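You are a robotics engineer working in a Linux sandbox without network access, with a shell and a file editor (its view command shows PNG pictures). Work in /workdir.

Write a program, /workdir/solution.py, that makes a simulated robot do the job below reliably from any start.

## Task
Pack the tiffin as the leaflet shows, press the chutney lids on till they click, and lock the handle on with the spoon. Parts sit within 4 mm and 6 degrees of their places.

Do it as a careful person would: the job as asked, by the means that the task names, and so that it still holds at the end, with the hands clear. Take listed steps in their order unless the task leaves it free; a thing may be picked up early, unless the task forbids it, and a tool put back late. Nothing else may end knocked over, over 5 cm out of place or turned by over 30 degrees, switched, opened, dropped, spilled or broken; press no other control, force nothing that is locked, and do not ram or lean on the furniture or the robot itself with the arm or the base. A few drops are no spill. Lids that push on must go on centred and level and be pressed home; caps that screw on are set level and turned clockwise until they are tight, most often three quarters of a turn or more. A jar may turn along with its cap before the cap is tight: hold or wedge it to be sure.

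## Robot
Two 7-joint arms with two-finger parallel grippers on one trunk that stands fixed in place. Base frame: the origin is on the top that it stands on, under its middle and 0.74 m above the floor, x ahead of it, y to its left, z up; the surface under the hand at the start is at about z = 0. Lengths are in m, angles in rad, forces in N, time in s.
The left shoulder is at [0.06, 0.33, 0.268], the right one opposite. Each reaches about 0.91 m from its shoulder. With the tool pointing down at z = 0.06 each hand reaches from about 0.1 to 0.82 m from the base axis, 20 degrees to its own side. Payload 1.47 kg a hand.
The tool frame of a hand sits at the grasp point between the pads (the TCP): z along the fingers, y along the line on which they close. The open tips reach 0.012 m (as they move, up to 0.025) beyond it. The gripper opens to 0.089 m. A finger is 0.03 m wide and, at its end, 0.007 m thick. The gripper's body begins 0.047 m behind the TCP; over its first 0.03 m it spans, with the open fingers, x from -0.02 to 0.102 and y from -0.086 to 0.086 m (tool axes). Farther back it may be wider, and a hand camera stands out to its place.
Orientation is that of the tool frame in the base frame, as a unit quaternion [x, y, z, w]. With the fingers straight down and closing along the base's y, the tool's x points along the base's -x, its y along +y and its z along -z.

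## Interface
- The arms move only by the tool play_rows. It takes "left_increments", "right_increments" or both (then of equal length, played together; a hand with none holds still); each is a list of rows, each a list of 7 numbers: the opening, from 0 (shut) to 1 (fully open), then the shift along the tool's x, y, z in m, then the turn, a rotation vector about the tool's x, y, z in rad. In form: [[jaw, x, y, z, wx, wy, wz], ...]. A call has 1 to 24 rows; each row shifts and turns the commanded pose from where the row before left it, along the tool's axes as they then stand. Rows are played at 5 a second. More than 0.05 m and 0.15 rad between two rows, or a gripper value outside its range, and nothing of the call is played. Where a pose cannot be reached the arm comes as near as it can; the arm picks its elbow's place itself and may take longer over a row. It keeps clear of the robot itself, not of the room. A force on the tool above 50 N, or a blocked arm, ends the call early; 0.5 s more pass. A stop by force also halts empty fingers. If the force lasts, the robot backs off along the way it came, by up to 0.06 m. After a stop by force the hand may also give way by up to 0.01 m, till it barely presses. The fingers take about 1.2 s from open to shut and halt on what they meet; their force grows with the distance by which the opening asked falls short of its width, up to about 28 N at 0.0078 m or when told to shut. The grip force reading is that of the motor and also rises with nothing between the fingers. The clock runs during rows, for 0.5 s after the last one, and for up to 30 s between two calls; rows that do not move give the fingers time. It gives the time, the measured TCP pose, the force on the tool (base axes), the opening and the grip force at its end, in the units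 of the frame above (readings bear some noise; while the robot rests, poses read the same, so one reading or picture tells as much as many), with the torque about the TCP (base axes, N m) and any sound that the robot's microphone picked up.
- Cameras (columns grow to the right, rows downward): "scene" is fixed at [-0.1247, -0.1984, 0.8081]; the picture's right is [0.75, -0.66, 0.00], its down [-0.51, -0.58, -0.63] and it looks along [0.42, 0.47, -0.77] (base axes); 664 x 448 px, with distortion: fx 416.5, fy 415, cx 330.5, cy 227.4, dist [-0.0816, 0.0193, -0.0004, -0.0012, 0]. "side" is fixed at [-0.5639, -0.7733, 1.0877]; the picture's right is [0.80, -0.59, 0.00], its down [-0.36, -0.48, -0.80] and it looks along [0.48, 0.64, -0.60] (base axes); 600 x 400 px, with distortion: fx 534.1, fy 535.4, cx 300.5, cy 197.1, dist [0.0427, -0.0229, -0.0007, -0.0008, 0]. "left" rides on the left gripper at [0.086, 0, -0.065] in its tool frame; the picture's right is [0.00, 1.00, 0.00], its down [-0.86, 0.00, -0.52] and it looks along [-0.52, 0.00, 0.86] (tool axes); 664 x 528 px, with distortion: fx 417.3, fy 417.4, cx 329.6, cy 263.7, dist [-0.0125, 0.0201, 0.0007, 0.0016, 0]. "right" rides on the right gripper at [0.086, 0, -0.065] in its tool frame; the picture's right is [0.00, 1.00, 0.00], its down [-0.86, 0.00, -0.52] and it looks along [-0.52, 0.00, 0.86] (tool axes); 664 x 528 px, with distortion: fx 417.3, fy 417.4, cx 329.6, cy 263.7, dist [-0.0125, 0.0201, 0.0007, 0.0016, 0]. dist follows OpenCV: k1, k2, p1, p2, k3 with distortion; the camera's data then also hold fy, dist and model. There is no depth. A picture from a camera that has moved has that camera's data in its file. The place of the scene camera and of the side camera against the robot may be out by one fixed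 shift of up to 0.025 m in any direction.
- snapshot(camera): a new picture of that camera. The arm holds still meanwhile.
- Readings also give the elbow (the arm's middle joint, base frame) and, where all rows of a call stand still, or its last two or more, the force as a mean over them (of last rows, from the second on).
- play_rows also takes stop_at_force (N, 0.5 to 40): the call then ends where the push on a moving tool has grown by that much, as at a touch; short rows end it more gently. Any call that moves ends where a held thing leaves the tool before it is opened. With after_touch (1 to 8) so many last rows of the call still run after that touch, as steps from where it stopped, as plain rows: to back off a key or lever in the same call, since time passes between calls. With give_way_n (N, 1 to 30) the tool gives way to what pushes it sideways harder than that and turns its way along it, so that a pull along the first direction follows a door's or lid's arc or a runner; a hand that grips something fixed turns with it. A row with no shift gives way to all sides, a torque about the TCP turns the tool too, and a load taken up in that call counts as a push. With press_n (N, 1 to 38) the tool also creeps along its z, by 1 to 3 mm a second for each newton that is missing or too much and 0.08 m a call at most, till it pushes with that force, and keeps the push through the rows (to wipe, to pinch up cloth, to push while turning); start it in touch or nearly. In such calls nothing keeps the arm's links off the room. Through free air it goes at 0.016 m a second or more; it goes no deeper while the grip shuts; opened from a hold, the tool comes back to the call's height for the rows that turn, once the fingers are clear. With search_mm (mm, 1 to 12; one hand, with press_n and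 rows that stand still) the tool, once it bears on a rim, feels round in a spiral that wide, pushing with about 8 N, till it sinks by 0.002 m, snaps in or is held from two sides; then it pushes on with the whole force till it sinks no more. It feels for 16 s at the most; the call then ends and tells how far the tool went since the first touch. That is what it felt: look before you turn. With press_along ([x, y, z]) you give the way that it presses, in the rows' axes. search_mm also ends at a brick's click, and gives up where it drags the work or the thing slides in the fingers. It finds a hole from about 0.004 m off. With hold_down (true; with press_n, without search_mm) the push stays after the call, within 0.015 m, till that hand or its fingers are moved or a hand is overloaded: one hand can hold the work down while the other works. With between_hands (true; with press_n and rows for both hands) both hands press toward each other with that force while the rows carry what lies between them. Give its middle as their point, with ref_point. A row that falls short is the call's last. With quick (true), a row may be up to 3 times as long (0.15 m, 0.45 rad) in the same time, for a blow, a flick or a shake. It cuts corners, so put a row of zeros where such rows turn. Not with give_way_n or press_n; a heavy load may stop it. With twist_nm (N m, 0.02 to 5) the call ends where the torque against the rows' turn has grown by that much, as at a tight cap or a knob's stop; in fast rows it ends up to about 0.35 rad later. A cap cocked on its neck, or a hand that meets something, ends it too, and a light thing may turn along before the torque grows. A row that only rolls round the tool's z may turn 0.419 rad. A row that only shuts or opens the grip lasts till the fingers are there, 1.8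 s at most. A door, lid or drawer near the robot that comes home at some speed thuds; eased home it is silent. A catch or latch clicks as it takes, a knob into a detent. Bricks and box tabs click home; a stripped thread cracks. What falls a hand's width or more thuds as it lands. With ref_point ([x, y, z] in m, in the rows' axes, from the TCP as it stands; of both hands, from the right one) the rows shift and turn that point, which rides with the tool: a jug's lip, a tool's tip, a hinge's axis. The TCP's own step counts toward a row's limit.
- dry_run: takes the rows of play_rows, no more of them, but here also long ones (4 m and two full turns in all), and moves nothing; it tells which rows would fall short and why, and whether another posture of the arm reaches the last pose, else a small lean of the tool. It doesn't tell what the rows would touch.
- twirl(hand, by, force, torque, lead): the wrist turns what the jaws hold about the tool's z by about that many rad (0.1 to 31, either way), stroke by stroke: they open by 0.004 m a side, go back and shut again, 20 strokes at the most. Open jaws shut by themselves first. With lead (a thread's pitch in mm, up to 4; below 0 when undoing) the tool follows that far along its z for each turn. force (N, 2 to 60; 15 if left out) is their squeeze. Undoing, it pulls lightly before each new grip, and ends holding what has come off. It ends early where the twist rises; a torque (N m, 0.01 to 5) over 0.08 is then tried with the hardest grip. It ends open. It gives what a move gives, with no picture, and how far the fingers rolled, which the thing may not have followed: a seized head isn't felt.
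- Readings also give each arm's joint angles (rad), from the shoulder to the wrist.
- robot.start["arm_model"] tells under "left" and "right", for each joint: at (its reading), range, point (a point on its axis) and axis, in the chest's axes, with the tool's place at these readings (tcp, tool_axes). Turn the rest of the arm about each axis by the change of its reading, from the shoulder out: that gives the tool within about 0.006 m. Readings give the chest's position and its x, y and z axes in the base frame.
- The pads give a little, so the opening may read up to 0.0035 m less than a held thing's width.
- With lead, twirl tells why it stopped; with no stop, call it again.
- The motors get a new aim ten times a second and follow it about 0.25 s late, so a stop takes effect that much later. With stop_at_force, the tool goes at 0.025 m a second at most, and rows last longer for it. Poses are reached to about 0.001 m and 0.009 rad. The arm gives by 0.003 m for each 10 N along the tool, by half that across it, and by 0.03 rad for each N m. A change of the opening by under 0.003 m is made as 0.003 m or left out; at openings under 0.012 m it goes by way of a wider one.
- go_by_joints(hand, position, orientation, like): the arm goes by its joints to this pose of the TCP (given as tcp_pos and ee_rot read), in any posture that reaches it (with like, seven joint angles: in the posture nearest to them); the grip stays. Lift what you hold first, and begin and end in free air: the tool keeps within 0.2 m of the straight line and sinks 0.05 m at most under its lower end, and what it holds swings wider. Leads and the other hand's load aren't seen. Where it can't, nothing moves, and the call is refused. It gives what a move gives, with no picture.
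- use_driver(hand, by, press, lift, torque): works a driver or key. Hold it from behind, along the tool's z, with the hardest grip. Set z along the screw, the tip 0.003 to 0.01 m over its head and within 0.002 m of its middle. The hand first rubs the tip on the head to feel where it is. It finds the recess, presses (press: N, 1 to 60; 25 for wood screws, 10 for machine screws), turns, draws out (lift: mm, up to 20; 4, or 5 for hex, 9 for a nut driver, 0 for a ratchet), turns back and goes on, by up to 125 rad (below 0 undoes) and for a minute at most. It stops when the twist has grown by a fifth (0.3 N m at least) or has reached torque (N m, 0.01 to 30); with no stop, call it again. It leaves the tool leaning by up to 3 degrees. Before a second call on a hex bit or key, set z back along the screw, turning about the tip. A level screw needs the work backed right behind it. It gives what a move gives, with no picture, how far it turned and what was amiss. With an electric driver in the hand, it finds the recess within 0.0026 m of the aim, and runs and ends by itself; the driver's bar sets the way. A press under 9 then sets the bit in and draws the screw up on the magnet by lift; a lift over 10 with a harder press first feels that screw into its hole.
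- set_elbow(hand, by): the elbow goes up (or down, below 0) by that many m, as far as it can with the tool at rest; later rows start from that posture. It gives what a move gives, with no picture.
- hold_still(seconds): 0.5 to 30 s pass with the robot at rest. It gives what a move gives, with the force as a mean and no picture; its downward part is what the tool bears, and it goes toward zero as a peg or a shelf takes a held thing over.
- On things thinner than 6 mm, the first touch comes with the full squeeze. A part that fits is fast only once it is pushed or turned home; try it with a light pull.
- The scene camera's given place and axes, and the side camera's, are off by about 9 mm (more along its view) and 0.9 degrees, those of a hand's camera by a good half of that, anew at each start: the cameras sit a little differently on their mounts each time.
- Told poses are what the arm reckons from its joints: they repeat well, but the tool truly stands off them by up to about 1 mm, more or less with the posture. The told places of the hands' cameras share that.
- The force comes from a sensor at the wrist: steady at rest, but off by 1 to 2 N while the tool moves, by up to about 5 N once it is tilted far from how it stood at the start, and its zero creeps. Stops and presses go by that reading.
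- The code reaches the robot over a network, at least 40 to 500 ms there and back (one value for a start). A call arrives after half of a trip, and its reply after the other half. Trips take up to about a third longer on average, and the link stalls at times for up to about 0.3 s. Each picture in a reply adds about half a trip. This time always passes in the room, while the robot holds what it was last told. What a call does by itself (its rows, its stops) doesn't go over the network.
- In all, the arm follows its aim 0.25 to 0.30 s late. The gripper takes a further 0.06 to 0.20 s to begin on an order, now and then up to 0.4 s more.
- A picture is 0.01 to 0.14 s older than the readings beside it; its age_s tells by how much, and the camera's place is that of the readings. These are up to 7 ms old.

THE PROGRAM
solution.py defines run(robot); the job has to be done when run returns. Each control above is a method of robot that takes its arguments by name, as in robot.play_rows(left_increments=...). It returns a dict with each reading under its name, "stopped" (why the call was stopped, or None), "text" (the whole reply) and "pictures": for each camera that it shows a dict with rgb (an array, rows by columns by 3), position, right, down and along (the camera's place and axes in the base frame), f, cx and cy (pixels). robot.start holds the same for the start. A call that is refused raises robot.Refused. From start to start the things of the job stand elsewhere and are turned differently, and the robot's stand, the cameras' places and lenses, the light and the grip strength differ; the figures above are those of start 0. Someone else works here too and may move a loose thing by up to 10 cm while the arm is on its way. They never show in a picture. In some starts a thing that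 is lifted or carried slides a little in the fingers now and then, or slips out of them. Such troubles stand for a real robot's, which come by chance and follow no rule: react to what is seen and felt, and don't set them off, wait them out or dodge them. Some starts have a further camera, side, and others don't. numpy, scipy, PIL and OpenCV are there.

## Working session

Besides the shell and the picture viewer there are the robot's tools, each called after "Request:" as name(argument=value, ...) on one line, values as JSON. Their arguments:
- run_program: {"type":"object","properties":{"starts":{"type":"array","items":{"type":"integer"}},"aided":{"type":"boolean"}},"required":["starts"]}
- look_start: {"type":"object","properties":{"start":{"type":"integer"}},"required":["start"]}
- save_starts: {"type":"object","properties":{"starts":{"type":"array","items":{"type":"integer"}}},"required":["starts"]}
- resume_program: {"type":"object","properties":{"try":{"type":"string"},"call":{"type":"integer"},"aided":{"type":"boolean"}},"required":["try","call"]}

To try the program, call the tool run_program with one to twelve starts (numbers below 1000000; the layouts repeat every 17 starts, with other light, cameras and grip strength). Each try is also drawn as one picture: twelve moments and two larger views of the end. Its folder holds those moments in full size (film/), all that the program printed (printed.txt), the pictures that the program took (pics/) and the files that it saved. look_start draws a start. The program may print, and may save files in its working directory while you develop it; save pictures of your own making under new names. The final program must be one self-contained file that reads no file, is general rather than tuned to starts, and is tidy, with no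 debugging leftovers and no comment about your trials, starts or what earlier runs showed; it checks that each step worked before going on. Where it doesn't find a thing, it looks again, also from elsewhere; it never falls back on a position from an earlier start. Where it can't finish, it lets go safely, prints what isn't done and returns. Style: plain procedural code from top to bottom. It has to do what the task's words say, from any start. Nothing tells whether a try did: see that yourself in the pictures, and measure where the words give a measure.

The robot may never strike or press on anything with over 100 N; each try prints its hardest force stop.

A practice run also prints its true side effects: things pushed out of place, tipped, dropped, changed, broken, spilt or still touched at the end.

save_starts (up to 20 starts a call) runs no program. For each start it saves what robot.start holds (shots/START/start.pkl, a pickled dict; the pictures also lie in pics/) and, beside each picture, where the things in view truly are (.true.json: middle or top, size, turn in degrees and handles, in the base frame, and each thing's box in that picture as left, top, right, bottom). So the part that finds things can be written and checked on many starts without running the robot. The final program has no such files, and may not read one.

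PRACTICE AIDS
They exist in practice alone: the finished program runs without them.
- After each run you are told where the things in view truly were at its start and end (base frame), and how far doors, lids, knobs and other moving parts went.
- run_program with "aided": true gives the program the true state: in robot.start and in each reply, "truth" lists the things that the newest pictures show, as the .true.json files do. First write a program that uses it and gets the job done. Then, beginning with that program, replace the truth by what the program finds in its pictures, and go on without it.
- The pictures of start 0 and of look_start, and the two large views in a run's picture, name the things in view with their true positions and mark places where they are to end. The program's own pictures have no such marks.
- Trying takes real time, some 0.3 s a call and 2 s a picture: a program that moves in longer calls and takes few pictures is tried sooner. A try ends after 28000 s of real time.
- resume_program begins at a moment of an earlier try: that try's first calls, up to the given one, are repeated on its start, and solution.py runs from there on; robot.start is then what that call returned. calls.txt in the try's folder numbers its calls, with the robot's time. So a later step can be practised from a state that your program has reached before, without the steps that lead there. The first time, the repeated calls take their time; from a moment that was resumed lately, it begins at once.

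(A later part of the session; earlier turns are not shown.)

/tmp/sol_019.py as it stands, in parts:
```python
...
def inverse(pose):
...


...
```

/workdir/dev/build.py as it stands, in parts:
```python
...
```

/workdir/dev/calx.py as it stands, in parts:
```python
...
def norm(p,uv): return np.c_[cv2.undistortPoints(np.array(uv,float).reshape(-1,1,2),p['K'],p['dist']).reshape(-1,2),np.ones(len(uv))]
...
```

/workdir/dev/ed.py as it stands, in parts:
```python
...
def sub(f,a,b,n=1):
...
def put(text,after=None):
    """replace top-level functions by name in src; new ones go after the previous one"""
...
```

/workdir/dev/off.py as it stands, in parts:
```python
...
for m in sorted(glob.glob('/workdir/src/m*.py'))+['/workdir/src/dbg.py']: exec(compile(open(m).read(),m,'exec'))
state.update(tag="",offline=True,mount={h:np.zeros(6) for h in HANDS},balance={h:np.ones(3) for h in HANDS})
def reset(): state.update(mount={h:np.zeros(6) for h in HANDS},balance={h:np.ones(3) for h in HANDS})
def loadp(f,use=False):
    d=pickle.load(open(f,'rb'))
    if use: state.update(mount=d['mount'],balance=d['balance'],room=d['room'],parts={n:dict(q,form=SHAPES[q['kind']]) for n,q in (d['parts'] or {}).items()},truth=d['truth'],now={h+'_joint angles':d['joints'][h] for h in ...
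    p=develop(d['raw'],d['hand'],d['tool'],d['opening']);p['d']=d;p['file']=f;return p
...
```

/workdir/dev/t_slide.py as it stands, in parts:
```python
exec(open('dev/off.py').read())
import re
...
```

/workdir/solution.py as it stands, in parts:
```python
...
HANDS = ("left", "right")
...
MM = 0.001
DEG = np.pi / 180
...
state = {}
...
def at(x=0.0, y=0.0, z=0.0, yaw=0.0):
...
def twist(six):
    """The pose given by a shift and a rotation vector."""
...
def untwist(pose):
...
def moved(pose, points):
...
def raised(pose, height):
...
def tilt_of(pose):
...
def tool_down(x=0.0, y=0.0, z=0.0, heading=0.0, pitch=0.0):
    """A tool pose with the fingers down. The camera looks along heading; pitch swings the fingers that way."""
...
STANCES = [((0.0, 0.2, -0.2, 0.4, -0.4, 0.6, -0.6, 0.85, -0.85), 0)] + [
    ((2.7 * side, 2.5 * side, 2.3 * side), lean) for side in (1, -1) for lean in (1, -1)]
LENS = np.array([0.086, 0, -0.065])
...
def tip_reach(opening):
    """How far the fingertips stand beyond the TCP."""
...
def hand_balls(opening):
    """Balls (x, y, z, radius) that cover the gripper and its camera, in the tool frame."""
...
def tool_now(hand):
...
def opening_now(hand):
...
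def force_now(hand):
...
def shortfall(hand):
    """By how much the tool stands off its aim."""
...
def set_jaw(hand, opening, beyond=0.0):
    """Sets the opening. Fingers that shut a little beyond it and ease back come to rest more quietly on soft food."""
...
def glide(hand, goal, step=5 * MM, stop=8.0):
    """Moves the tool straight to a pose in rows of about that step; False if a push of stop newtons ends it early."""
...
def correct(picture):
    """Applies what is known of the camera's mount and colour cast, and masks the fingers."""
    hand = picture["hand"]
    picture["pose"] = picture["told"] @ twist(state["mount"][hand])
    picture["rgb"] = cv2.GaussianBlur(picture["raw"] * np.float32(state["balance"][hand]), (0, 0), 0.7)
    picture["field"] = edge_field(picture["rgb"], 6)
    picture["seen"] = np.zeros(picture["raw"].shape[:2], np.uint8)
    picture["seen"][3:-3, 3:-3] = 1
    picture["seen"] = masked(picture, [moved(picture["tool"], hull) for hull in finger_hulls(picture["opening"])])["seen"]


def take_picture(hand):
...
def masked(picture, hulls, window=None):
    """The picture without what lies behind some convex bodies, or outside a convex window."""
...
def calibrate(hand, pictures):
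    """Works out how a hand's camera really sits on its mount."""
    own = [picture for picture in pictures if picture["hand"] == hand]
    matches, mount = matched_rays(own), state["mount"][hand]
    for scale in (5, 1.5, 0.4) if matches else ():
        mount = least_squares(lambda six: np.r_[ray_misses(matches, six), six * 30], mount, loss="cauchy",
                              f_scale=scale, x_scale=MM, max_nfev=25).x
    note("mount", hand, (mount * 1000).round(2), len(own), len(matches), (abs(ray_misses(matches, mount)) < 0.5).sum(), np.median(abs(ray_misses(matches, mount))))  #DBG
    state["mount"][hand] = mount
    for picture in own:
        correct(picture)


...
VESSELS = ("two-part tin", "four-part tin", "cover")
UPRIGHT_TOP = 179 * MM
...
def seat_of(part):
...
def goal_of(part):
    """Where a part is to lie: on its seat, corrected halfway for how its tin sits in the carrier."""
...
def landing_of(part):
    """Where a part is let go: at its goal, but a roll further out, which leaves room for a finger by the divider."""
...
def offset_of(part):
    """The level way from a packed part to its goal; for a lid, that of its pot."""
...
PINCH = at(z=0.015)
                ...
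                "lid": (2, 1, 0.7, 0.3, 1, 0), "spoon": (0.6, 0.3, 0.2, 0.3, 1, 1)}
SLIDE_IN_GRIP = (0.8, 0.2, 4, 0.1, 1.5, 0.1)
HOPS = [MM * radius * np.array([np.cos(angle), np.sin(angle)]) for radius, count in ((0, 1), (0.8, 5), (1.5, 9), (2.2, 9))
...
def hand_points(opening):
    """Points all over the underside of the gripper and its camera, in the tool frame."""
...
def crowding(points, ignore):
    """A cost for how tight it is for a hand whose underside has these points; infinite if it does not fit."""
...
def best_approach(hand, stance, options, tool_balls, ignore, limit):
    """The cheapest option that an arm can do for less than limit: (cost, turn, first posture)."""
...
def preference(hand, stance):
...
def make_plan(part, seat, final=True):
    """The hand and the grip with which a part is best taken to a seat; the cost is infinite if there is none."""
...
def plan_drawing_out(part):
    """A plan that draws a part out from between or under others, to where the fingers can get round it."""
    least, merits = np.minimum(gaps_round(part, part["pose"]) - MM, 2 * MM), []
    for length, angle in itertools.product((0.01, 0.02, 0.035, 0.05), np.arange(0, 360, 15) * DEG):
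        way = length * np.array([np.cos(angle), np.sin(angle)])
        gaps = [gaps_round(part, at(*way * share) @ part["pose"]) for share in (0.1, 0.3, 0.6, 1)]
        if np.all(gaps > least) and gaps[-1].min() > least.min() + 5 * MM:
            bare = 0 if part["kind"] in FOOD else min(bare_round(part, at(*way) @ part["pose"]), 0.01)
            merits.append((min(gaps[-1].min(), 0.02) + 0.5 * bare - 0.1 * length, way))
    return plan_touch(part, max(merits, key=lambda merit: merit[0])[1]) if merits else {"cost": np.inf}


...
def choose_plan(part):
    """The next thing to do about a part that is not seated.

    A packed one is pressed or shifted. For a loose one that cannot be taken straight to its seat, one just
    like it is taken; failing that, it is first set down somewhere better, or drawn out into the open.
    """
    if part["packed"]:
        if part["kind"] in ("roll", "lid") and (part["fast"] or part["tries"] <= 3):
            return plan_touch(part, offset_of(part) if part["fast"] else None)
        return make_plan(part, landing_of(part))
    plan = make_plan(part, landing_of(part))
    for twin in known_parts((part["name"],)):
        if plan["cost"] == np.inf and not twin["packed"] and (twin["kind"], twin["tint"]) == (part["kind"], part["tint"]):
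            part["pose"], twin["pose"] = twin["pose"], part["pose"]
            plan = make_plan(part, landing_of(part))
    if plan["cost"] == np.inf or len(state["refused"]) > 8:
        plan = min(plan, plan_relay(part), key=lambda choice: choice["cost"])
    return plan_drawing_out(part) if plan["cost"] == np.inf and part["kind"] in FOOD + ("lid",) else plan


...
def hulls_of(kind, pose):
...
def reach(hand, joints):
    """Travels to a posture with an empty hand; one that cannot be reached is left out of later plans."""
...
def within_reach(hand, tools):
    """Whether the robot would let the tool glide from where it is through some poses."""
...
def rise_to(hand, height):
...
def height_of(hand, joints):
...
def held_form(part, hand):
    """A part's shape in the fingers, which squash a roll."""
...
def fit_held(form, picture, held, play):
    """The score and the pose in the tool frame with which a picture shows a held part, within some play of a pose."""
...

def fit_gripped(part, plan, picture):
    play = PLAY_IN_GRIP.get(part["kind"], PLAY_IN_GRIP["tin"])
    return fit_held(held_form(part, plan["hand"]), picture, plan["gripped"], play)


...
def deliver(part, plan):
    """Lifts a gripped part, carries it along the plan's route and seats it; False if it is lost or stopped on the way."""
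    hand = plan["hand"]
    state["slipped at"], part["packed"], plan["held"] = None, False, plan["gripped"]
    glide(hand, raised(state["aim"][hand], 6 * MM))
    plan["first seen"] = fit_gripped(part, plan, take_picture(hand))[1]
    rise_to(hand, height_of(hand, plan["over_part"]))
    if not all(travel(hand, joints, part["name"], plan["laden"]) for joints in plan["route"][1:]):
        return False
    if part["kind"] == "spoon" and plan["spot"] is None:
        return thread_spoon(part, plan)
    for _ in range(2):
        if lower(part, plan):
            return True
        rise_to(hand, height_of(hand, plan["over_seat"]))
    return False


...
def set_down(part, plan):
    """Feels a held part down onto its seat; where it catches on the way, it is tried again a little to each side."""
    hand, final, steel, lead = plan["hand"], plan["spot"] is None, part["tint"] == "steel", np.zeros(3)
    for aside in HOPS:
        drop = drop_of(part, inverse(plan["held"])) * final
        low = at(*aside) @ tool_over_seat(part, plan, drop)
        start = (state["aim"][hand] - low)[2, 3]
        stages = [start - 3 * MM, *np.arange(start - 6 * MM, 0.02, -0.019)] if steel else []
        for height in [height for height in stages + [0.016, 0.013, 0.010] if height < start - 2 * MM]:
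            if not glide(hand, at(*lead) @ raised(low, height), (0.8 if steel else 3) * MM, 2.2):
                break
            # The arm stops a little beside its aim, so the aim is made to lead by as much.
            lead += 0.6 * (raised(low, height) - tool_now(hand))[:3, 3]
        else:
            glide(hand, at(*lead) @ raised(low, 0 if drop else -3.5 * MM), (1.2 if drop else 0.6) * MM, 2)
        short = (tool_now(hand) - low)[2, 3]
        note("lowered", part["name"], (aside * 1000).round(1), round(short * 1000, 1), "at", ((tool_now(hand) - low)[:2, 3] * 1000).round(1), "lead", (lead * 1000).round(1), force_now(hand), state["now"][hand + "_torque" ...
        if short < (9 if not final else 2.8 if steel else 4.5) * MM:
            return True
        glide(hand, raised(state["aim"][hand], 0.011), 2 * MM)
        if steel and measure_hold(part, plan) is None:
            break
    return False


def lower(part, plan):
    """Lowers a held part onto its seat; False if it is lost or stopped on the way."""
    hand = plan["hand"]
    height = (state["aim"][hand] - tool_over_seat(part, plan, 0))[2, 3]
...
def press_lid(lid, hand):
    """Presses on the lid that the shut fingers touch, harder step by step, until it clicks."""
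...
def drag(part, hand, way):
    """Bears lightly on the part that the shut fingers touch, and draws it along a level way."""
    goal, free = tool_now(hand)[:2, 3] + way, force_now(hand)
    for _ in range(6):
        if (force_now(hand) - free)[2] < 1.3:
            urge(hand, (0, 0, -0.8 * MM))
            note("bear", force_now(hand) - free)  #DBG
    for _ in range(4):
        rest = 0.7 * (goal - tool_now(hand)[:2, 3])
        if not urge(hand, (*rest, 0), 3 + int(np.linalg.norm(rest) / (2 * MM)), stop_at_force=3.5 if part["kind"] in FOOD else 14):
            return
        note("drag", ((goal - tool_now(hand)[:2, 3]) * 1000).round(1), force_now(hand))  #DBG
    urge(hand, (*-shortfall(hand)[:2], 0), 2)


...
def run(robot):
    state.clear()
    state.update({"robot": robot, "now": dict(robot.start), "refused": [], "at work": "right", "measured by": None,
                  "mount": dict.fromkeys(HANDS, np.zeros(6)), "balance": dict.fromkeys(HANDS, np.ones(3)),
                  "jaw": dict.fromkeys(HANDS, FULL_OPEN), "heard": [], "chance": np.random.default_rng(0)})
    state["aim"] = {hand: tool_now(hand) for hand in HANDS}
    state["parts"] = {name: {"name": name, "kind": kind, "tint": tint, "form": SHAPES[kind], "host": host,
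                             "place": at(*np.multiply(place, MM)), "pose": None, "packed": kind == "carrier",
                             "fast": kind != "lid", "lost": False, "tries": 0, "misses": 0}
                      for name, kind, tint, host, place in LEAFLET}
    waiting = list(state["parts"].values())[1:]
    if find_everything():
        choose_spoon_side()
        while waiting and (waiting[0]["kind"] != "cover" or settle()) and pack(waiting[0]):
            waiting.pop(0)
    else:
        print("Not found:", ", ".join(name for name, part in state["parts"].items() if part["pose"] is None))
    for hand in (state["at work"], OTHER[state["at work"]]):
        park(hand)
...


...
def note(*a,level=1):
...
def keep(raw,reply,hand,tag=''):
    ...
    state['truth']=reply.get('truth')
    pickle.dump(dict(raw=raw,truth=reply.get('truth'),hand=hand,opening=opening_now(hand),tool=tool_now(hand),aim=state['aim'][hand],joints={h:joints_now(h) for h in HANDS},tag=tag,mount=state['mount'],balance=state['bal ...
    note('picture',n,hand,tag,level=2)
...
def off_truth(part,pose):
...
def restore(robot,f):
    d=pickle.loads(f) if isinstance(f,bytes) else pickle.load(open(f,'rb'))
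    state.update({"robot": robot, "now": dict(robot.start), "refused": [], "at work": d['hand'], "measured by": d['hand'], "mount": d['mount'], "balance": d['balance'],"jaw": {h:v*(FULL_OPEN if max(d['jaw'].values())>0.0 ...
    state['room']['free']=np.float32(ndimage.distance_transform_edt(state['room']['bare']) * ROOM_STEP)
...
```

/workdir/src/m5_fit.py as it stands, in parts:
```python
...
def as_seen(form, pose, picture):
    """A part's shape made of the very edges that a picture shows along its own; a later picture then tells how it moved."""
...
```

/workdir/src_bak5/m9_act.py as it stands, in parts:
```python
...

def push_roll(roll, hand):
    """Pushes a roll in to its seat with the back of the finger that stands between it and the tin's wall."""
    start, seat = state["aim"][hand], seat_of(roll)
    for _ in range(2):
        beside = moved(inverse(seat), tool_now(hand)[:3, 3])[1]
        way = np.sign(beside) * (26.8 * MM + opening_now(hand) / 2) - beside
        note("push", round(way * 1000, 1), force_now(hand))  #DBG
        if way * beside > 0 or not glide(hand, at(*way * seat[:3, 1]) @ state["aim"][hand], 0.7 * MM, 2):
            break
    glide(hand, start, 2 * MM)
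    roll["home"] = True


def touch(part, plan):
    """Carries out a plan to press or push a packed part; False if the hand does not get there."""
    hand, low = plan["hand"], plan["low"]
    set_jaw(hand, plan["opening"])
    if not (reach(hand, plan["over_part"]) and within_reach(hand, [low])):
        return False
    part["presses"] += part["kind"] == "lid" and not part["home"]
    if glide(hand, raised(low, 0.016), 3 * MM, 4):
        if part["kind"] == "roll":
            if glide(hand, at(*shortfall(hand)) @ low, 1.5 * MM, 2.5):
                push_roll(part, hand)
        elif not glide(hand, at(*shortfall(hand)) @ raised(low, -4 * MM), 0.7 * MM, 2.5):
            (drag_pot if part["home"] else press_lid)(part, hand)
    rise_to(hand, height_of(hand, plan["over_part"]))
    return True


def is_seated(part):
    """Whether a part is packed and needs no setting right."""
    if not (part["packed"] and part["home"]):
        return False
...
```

```bash
cd /workdir && cat > /tmp/e.py <<'EOF'
exec(open('dev/ed.py').read())
# camera bias
sub('m3','''    picture["pose"] = picture["told"] @ twist(state["mount"][hand])''','''    picture["pose"] = at(*-state["bias"][hand]) @ picture["told"] @ twist(state["mount"][hand])''')
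sub('m3','''    """Works out how a hand's camera really sits on its mount."""''','''    """Works out how a hand's camera really sits on its mount, and the level shift between its told place and the tool's."""''')
sub('m3','''    state["mount"][hand] = mount
''','''    terms = np.vstack([np.c_[np.eye(3, 2), picture["tool"][:3, :3]] for picture in own])
    spans = np.concatenate([picture["told"][:3, 3] - moved(picture["tool"], LENS) for picture in own])
    state["mount"][hand], state["bias"][hand] = mount, np.linalg.lstsq(terms, spans, rcond=0.05)[0][:2]
''')
sub('m9','''"balance": dict.fromkeys(HANDS, np.ones(3)),
''','''"balance": dict.fromkeys(HANDS, np.ones(3)),
                  "bias": dict.fromkeys(HANDS, np.zeros(2)),
''')
sub('dbg',"mount=state['mount'],","mount=state['mount'],bias=state['bias'],")
sub('dbg','''"mount": d['mount'],''','''"mount": d['mount'], "bias": d.get('bias') or dict.fromkeys(HANDS,np.zeros(2)),''')
s=open('dev/off.py').read()
s=s.replace('state.update(tag="",','state.update(tag="",bias=dict.fromkeys(HANDS,np.zeros(2)),').replace("if use: state.update(mount","if use: state.update(bias=d.get('bias') or dict.fromkeys(HANDS,np.zeros(2)),mount")
open('dev/off.py','w').write(s)
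# hold
sub('m8','SLIDE_IN_GRIP = (0.8, 0.2, 4, 0.1, 1.5, 0.1)','SLIDE_IN_GRIP = (0.8, 0.2, 3.5, 0.4, 2.5, 0.2)')
put('''
def take_stock(part, plan):
    """Notes how a part looks in the fingers when it has just been lifted."""
    picture = take_picture(plan["hand"])
    plan["seen"], plan["form"] = fit_gripped(part, plan, picture)[1], held_form(part, plan["hand"])
    if part["kind"] in VESSELS + ("handle",):
        plan["form"] = as_seen(plan["form"], picture["tool"] @ plan["seen"], picture)


def measure_hold(part, plan):
    """Finds out how a part sits in the fingers. Gives the picture past the part, or None if they have lost it."""
    hand, form, before = plan["hand"], plan["form"], plan["seen"]
    state["tag"] = "hold " + part["name"]  #DBG
    picture, by_sight = take_picture(hand), part["kind"] in ("spoon", "pot", "lid")
    score, seen = fit_gripped(part, plan, picture) if by_sight else (fit_held(form, picture, before, [0.15] * 6)[0], before)
    slid_score, slid = fit_held(form, picture, before, SLIDE_IN_GRIP)
    slide = untwist(inverse(PINCH) @ slid @ inverse(seen) @ PINCH)
    note("hold", part["name"], round(score, 2), round(slid_score, 2), "off grip", (untwist(inverse(plan["gripped"]) @ seen) * 1000).round(1), "slid", (slide * 1000).round(1), "true", off_truth(part, picture["tool"] @ plan["gripped"]), opening_now(hand))  #DBG
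    if max(score, slid_score) < 0.33 or abs(opening_now(hand) - plan["width"]) > 3.3 * MM:
        return None
    if slid_score > score + 0.1 and max(np.linalg.norm(slide[:3]) / MM, np.linalg.norm(slide[3:]) / DEG * 1.4) > 1.6:
        seen = slid
    plan["seen"], plan["held"] = seen, seen if by_sight else seen @ inverse(before) @ plan["held"]
    return masked(picture, hulls_of(part["kind"], picture["tool"] @ seen))
''',after='fit_gripped')
sub('m9','''    plan["first seen"] = fit_gripped(part, plan, take_picture(hand))[1]
''','''    take_stock(part, plan)
''')
sub('m9','''        if short < (9 if not final else 2.8 if steel else 4.5) * MM:
            return True
        glide(hand, raised(state["aim"][hand], 0.011), 2 * MM)
        if steel and measure_hold(part, plan) is None:
            break
    return False''','''        if steel and measure_hold(part, plan) is None:
            break
        # A tin that hangs on an upright may turn in the fingers instead of stopping them.
        tilt = tilt_of(tool_now(hand) @ plan["held"])
        if short < (9 if not final else 2.8 if steel else 4.5) * MM and tilt < 4 * DEG:
            return True
        glide(hand, raised(state["aim"][hand], 0.011 + 0.07 * tilt), 2 * MM)
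    return False''')
# rolls
put('''
def touches_of(part, deed):
    """The opening and the tool poses (cost, pose) with which the fingers get at a part.

    To push a roll they straddle the tin's wall. Otherwise they bear shut on its top; if it is packed, on its middle.
    """
    if deed == "push":
        along, side = moved(inverse(seat_of(part)), part["pose"][:3, 3])[0], np.sign(part["place"][1, 3])
        return 24 * MM, [(0, seat_of(part) @ tool_down(along, side * 45 * MM, 34 * MM, heading)) for heading in (0, np.pi)]
    return 0, [(0.1 * (pitch + abs(aside)), part["pose"] @ tool_down(0, 0, part["form"]["top"], heading * DEG, pitch * DEG)
                @ at(shift * MM, aside * MM, -tip_reach(0)))
               for pitch, shift in ((0, 0), (12, -15)) for aside in ([0] if part["packed"] else [0, 10, -10, 20, -20])
               for heading in range(0, 360, 6)]


def plan_touch(part, deed, way=None):
    """The hand, the tool pose and the posture over it with which a part is best pressed, pushed, or dragged a level way."""
    (opening, touches), best = touches_of(part, deed), {"cost": np.inf}
    ignore = [part["name"]] + [part["host"]] * (part["packed"] and (part["kind"] == "lid" or deed == "push"))
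    points = hand_points(opening)
    options = [(cost + crowding(moved(low, points), ignore), low, [raised(low, UPRIGHT_TOP + 0.04 - low[2, 3]), low])
               for cost, low in touches]
    for stance, hand in itertools.product(STANCES, HANDS):
        bias = 2 * preference(hand, stance)
        cost, low, joints = best_approach(hand, stance, options, hand_balls(opening), (), best["cost"] - bias)
        if cost + bias < best["cost"]:
            best = {"cost": cost + bias, "hand": hand, "deed": deed, "wide": opening, "low": low, "way": way,
                    "over_part": joints, "spot": None}
    return best


def plan_setting_right(part):
    """A plan for a packed part that is not seated. A lid that will not click is put on anew."""
    if part["kind"] == "roll":
        along, outward = moved(inverse(goal_of(part)), part["pose"][:3, 3])[:2] * np.sign(part["place"][1, 3])
        plan = plan_touch(part, "push") if abs(along) < outward < 10 * MM and part["tries"] % 3 else {"cost": np.inf}
        return plan if plan["cost"] < np.inf else plan_touch(part, "drag", offset_of(part))
    if part["kind"] == "lid" and (part["fast"] or part["tries"] <= 3):
        return plan_touch(part, "drag" if part["fast"] else "press", offset_of(part))
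    return make_plan(part, landing_of(part))
''')
sub('m8','plan_touch(part, max(merits','plan_touch(part, "drag", max(merits')
sub('m8','''        if part["kind"] in ("roll", "lid") and (part["fast"] or part["tries"] <= 3):
            return plan_touch(part, offset_of(part) if part["fast"] else None)
        return make_plan(part, landing_of(part))
''','''        return plan_setting_right(part)
''')
put('''
def push_roll(roll, hand):
    """Pushes a roll in to its goal with the back of the finger that stands between it and the tin's wall."""
    start, goal = state["aim"][hand], goal_of(roll)
    for _ in range(2):
        beside = moved(inverse(goal), tool_now(hand)[:3, 3])[1]
        way = np.sign(beside) * (26.4 * MM + opening_now(hand) / 2) - beside
        note("push", round(way * 1000, 1), force_now(hand))  #DBG
        if way * beside > 0 or not glide(hand, at(*way * goal[:3, 1]) @ state["aim"][hand], 0.7 * MM, 2):
            break
    glide(hand, start, 2 * MM)


def touch(part, plan):
    """Carries out a plan to press, push or drag a part; False if the hand does not get there."""
    hand, low = plan["hand"], plan["low"]
    set_jaw(hand, plan["wide"])
    if not (reach(hand, plan["over_part"]) and within_reach(hand, [low])):
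        return False
    if glide(hand, raised(low, 0.016), 3 * MM, 4):
        low = at(*shortfall(hand)) @ low
        if plan["deed"] == "push":
            if glide(hand, low, 1.5 * MM, 2.5):
                push_roll(part, hand)
        elif not (glide(hand, raised(low, 4 * MM), 0.7 * MM, 2.5) and glide(hand, raised(low, -5 * MM), 0.4 * MM, 2)):
            if plan["deed"] == "press":
                press_lid(part, hand)
            else:
                drag(part, hand, plan["way"])
                part.update(pose=at(*plan["way"]) @ part["pose"], lost=not part["packed"])
    rise_to(hand, height_of(hand, plan["over_part"]))
    return True
''',after='drag')
sub('m9','stop_at_force=3.5 if','stop_at_force=4 if')
EOF
python3 /tmp/e.py; python3 dev/build.py; python3 -m pyflakes solution.py 2>&1 | head
```

```text
2046 lines
python3.13: No module named pyflakes
```

Request:
run_program(starts=[61,60,63,64], aided=true)

```text
start 61: the program ran to its end; ended at 2396 s after 1116 calls; force stops 0; side effects: none; picture: runs/057_start61/film.png
truly, at the start (base frame, m): tiffin carrier middle [0.239, 0.354, 0.09], turned -9.0 degrees; two-part tiffin tin middle [0.107, 0.521, 0.025], turned -92.0 degrees; two-part tiffin tin middle [0.121, 0.729, 0.025], turned 76.0 degrees; four-part tiffin tin middle [0.417, 0.699, 0.025], turned -58.0 degrees; shallow tiffin cover middle [0.402, 0.445, 0.009], turned -83.0 degrees; carrying handle middle [0.409, 0.304, 0.025], turned -3.0 degrees; locking spoon middle [0.45, 0.135, 0.019], turned -88.0 degrees; cheela roll middle [0.238, 0.209, 0.015], turned -1.0 degrees; cheela roll middle [0.239, 0.149, 0.015], turned 4.0 degrees; laddu middle [0.208, 0.09, 0.019], turned 91.0 degrees; laddu middle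 [0.209, 0.028, 0.019], turned 161.0 degrees; laddu middle [0.27, 0.091, 0.019], turned -129.0 degrees; laddu middle [0.271, 0.029, 0.019], turned -59.0 degrees; mint chutney pot middle [0.381, 0.157, 0.014], turned 164.0 degrees; tomato chutney pot middle [0.116, 0.022, 0.014], turned -2.0 degrees; chutney pot lid middle [0.375, 0.057, 0.005], turned -158.0 degrees
truly, at the end (base frame, m): tiffin carrier middle [0.239, 0.353, 0.09], turned -10.0 degrees; two-part tiffin tin middle [0.239, 0.353, 0.029], turned -9.0 degrees; two-part tiffin tin middle [0.239, 0.352, 0.073], turned 170.0 degrees; four-part tiffin tin middle [0.24, 0.352, 0.117], turned 170.0 degrees; shallow tiffin cover middle [0.239, 0.352, 0.145], turned 170.0 degrees; carrying handle middle [0.239, 0.353, 0.178], turned 170.0 degrees; locking spoon middle [0.255, 0.351, 0.161], turned -10.0 degrees; cheela roll middle [0.243, 0.373, 0.021], turned -9.0 degrees; cheela roll middle [0.236, 0.334, 0.021], turned -9.0 degrees; laddu middle [0.221, 0.378, 0.112], turned 146.0 degrees; laddu middle [0.258, 0.327, 0.112], turned -125.0 degrees; laddu middle [0.214, 0.334, 0.112], turned -147.0 degrees; laddu middle [0.266, 0.37, 0.112], turned 94.0 degrees; mint chutney pot middle [0.234, 0.325, 0.068], turned 5.0 degrees; tomato chutney pot middle [0.243, 0.381, 0.068], turned 48.0 degrees; chutney pot lid middle [0.234, 0.325, 0.08], turned 138.0 degrees
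The tiffin is packed and locked.
END tin0.0 rol1.5 rol0.4 tin1.0 pot1.0 pot0.1 lid0.1 tin1.4 lad2.3/t35 lad2.0/t35 lad1.6/t35 lad2.0/t35 cov1.0 han0.5 spo1.0
{'SHOVED': 2, 'lowered': 18, ' plan ': 24}

start 60: the program ran to its end; ended at 2941 s after 1542 calls; force stops 0; side effects: none; picture: runs/057_start60/film.png
truly, at the start (base frame, m): tiffin carrier middle [0.224, 0.083, 0.09], turned -176.0 degrees; two-part tiffin tin middle [0.222, 0.272, 0.025], turned -180.0 degrees; two-part tiffin tin middle [0.169, 0.456, 0.025], turned -175.0 degrees; four-part tiffin tin middle [0.454, 0.375, 0.025], turned -106.0 degrees; shallow tiffin cover middle [0.464, 0.204, 0.009], turned -90.0 degrees; carrying handle middle [0.428, 0.062, 0.025], turned 14.0 degrees; locking spoon middle [0.497, -0.137, 0.019], turned -96.0 degrees; cheela roll middle [0.278, -0.059, 0.015], turned 0.0 degrees; cheela roll middle [0.28, -0.119, 0.015], turned 5.0 degrees; laddu middle [0.251, -0.179, 0.019], turned 92.0 degrees; laddu middle [0.253, -0.241, 0.019], turned 162.0 degrees; laddu middle [0.313, -0.177, 0.019], turned -128.0 degrees; laddu middle [0.315, -0.239, 0.019], turned -58.0 degrees; mint chutney pot middle [0.398, -0.102, 0.014], turned 84.0 degrees; tomato chutney pot middle [0.425, -0.241, 0.014], turned 131.0 degrees; chutney pot lid middle [0.561, -0.245, 0.005], turned -52.0 degrees
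truly, at the end (base frame, m): tiffin carrier middle [0.224, 0.084, 0.09], turned -176.0 degrees; two-part tiffin tin middle [0.223, 0.085, 0.029], turned -176.0 degrees; two-part tiffin tin middle [0.223, 0.084, 0.073], turned 4.0 degrees; four-part tiffin tin middle [0.223, 0.084, 0.117], turned 4.0 degrees; shallow tiffin cover middle [0.223, 0.084, 0.145], turned 4.0 degrees; carrying handle middle [0.223, 0.085, 0.178], turned 4.0 degrees; locking spoon middle [0.24, 0.085, 0.161], turned 4.0 degrees; cheela roll middle [0.225, 0.065, 0.021], turned 4.0 degrees; cheela roll middle [0.222, 0.105, 0.021], turned -176.0 degrees; laddu middle [0.2, 0.107, 0.112], turned 34.0 degrees; laddu middle [0.248, 0.062, 0.112], turned -114.0 degrees; laddu middle [0.244, 0.108, 0.112], turned 44.0 degrees; laddu middle [0.202, 0.06, 0.112], turned -60.0 degrees; mint chutney pot middle [0.226, 0.056, 0.068], turned 74.0 degrees; tomato chutney pot middle [0.221, 0.113, 0.068], turned -14.0 degrees; chutney pot lid middle [0.226, 0.056, 0.08], turned -108.0 degrees
The tiffin is packed and locked.
END tin1.4 rol2.2 rol0.3 tin1.0 pot1.2 pot0.4 lid0.4 tin1.0 lad1.6/t35 lad2.2/t35 lad3.0/t35 lad2.2/t35 cov1.0 han1.5 spo0.5
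{'FAILED': 2, 'search': 8, 'SHOVED': 6, 'lowered': 22, ' plan ': 41}

start 63: the program ran to its end; ended at 2295 s after 1221 calls; force stops 0; side effects: none; picture: runs/057_start63/film.png
truly, at the start (base frame, m): tiffin carrier middle [0.304, 0.165, 0.09], turned -91.0 degrees; two-part tiffin tin middle [0.207, 0.36, 0.025], turned 78.0 degrees; two-part tiffin tin middle [0.287, 0.542, 0.025], turned -75.0 degrees; four-part tiffin tin middle [0.492, 0.499, 0.025], turned 89.0 degrees; shallow tiffin cover middle [0.433, 0.331, 0.009], turned -85.0 degrees; carrying handle middle [0.464, 0.109, 0.025], turned 0.0 degrees; locking spoon middle [0.509, -0.081, 0.019], turned -90.0 degrees; cheela roll middle [0.323, -0.007, 0.015], turned -8.0 degrees; cheela roll middle [0.316, -0.066, 0.015], turned -3.0 degrees; laddu middle [0.279, -0.122, 0.019], turned 84.0 degrees; laddu middle [0.272, -0.183, 0.019], turned 154.0 degrees; laddu middle [0.341, -0.128, 0.019], turned -136.0 degrees; laddu middle [0.334, -0.19, 0.019], turned -66.0 degrees; mint chutney pot middle [0.323, 0.299, 0.014], turned -83.0 degrees; tomato chutney pot middle [0.455, -0.023, 0.014], turned 4.0 degrees; chutney pot lid middle [0.585, -0.149, 0.005], turned -102.0 degrees
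truly, at the end (base frame, m): tiffin carrier middle [0.298, 0.165, 0.09], turned -90.0 degrees; two-part tiffin tin middle [0.298, 0.166, 0.029], turned 89.0 degrees; two-part tiffin tin middle [0.297, 0.166, 0.073], turned 90.0 degrees; four-part tiffin tin middle [0.298, 0.166, 0.117], turned -90.0 degrees; shallow tiffin cover middle [0.297, 0.166, 0.145], turned 90.0 degrees; carrying handle middle [0.298, 0.165, 0.178], turned -91.0 degrees; locking spoon middle [0.298, 0.15, 0.161], turned -91.0 degrees; cheela roll middle [0.318, 0.166, 0.021], turned 90.0 degrees; cheela roll middle [0.279, 0.166, 0.021], turned -91.0 degrees; laddu middle [0.32, 0.188, 0.112], turned -38.0 degrees; laddu middle [0.275, 0.143, 0.112], turned 155.0 degrees; laddu middle [0.32, 0.143, 0.112], turned -68.0 degrees; laddu middle [0.276, 0.188, 0.112], turned -160.0 degrees; mint chutney pot middle [0.269, 0.164, 0.068], turned -22.0 degrees; tomato chutney pot middle [0.325, 0.166, 0.068], turned 19.0 degrees; chutney pot lid middle [0.269, 0.164, 0.08], turned -57.0 degrees
The tiffin is packed and locked.
END tin1.0 rol1.4 rol1.0 tin1.4 pot1.8 pot1.1 lid1.1 tin1.0 lad1.5/t35 lad1.8/t35 lad1.8/t35 lad1.8/t35 cov1.4 han0.5 spo0.8
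{'left the tool': 1, 'SHOVED': 4, 'lowered': 20, ' plan ': 31}

start 64: the program ran to its end; ended at 2480 s after 1222 calls; force stops 0; side effects: none; picture: runs/057_start64/film.png
truly, at the start (base frame, m): tiffin carrier middle [0.245, 0.173, 0.09], turned -171.0 degrees; two-part tiffin tin middle [0.233, 0.339, 0.025], turned -99.0 degrees; two-part tiffin tin middle [0.173, 0.522, 0.025], turned -96.0 degrees; four-part tiffin tin middle [0.422, 0.467, 0.025], turned -2.0 degrees; shallow tiffin cover middle [0.406, 0.292, 0.009], turned -98.0 degrees; carrying handle middle [0.414, 0.109, 0.025], turned 0.0 degrees; locking spoon middle [0.4, -0.085, 0.019], turned -102.0 degrees; cheela roll middle [0.249, 0.017, 0.015], turned -2.0 degrees; cheela roll middle [0.249, -0.043, 0.015], turned 3.0 degrees; laddu middle [0.218, -0.102, 0.019], turned 90.0 degrees; laddu middle [0.218, -0.164, 0.019], turned 160.0 degrees; laddu middle [0.28, -0.102, 0.019], turned -130.0 degrees; laddu middle [0.28, -0.164, 0.019], turned -60.0 degrees; mint chutney pot middle [0.578, -0.103, 0.014], turned 123.0 degrees; tomato chutney pot middle [0.135, -0.03, 0.014], turned -73.0 degrees; chutney pot lid middle [0.388, -0.241, 0.005], turned 69.0 degrees
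truly, at the end (base frame, m): tiffin carrier middle [0.243, 0.177, 0.09], turned -172.0 degrees; two-part tiffin tin middle [0.244, 0.177, 0.029], turned -172.0 degrees; two-part tiffin tin middle [0.243, 0.178, 0.073], turned -172.0 degrees; four-part tiffin tin middle [0.243, 0.178, 0.117], turned -172.0 degrees; shallow tiffin cover middle [0.243, 0.178, 0.145], turned 8.0 degrees; carrying handle middle [0.243, 0.177, 0.178], turned -172.0 degrees; locking spoon middle [0.227, 0.176, 0.161], turned -172.0 degrees; cheela roll middle [0.247, 0.157, 0.021], turned -172.0 degrees; cheela roll middle [0.24, 0.196, 0.021], turned 8.0 degrees; laddu middle [0.265, 0.16, 0.112], turned 173.0 degrees; laddu middle [0.22, 0.199, 0.112], turned 52.0 degrees; laddu middle [0.223, 0.153, 0.112], turned -140.0 degrees; laddu middle [0.262, 0.205, 0.112], turned 127.0 degrees; mint chutney pot middle [0.238, 0.206, 0.068], turned -79.0 degrees; tomato chutney pot middle [0.248, 0.15, 0.068], turned 9.0 degrees; chutney pot lid middle [0.238, 0.206, 0.08], turned -103.0 degrees
The tiffin is packed and locked.
END tin1.0 rol1.8 rol0.4 tin1.0 pot1.6 pot1.3 lid1.3 tin1.0 lad2.1/t35 lad3.5/t35 lad3.7/t35 lad4.0/t35 cov1.0 han0.5 spo1.3
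{'search': 4, 'left the tool': 1, 'SHOVED': 4, 'lowered': 15, ' plan ': 33}
```

```bash
cd /workdir; ls; wc -l src/*.py; ls tries 2>/dev/null | tail -20; cat dev/lg.sh; cat dev/build.py
```

```text
dev
pics
runs
shots
solution.py
src
src_bak1
src_bak2
src_bak3
src_bak4
src_bak5
src_bak6
start0
t1.py
t10.py
t11.py
t12.py
t2.py
t3.py
t4.py
t5.py
t6.py
t7.py
t8.py
t9.py
    74 src/dbg.py
    78 src/m0_head.py
   217 src/m1_arm.py
   109 src/m2_move.py
   188 src/m3_pics.py
    86 src/m4_shapes.py
   204 src/m5_fit.py
    71 src/m6_look.py
   145 src/m7_parts.py
   266 src/m8_plan.py
   608 src/m9_act.py
  2046 total
#!/bin/bash
# lg.sh run_start t0 t1 [exclude-pattern]
awk -v a=$2 -v b=$3 '{t=substr($1,2)+0; if(t>=a&&t<=b)print}' /workdir/runs/$1/log.txt | grep -v "${4:- go \| picture \|found\| glide \[}" | sed -e 's/the force on the tool changed by as much as was asked; the commanded pose now lies on the row.s line, as far along as the tool got/FORCE/' -e 's/  */ /g' | cut -c1-230
import sys,glob,re
# usage: build.py [final] [extra files...]
final='final' in sys.argv
mods=sorted(glob.glob('/workdir/src/m*.py'))
txt=''.join(open(m).read() for m in mods)
if final:
    txt=''.join(l for l in txt.splitlines(True) if not l.rstrip().endswith('#DBG')).replace('.Refused as refusal:','.Refused:')
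else:
    txt+=open('/workdir/src/dbg.py').read()
    for a in sys.argv[1:]:
        if a.endswith('.pkl'):
            import pickle,zlib
            d=pickle.load(open(a,'rb'));d.pop('raw');print('resume at call',d['calls'],d['tag']);txt+='import zlib\nSAVED=zlib.decompress(%r)\n'%zlib.compress(pickle.dumps(d))
        else: txt+=open(a).read()
open('/workdir/solution.py','w').write(txt)
print(len(txt.splitlines()),'lines')
```

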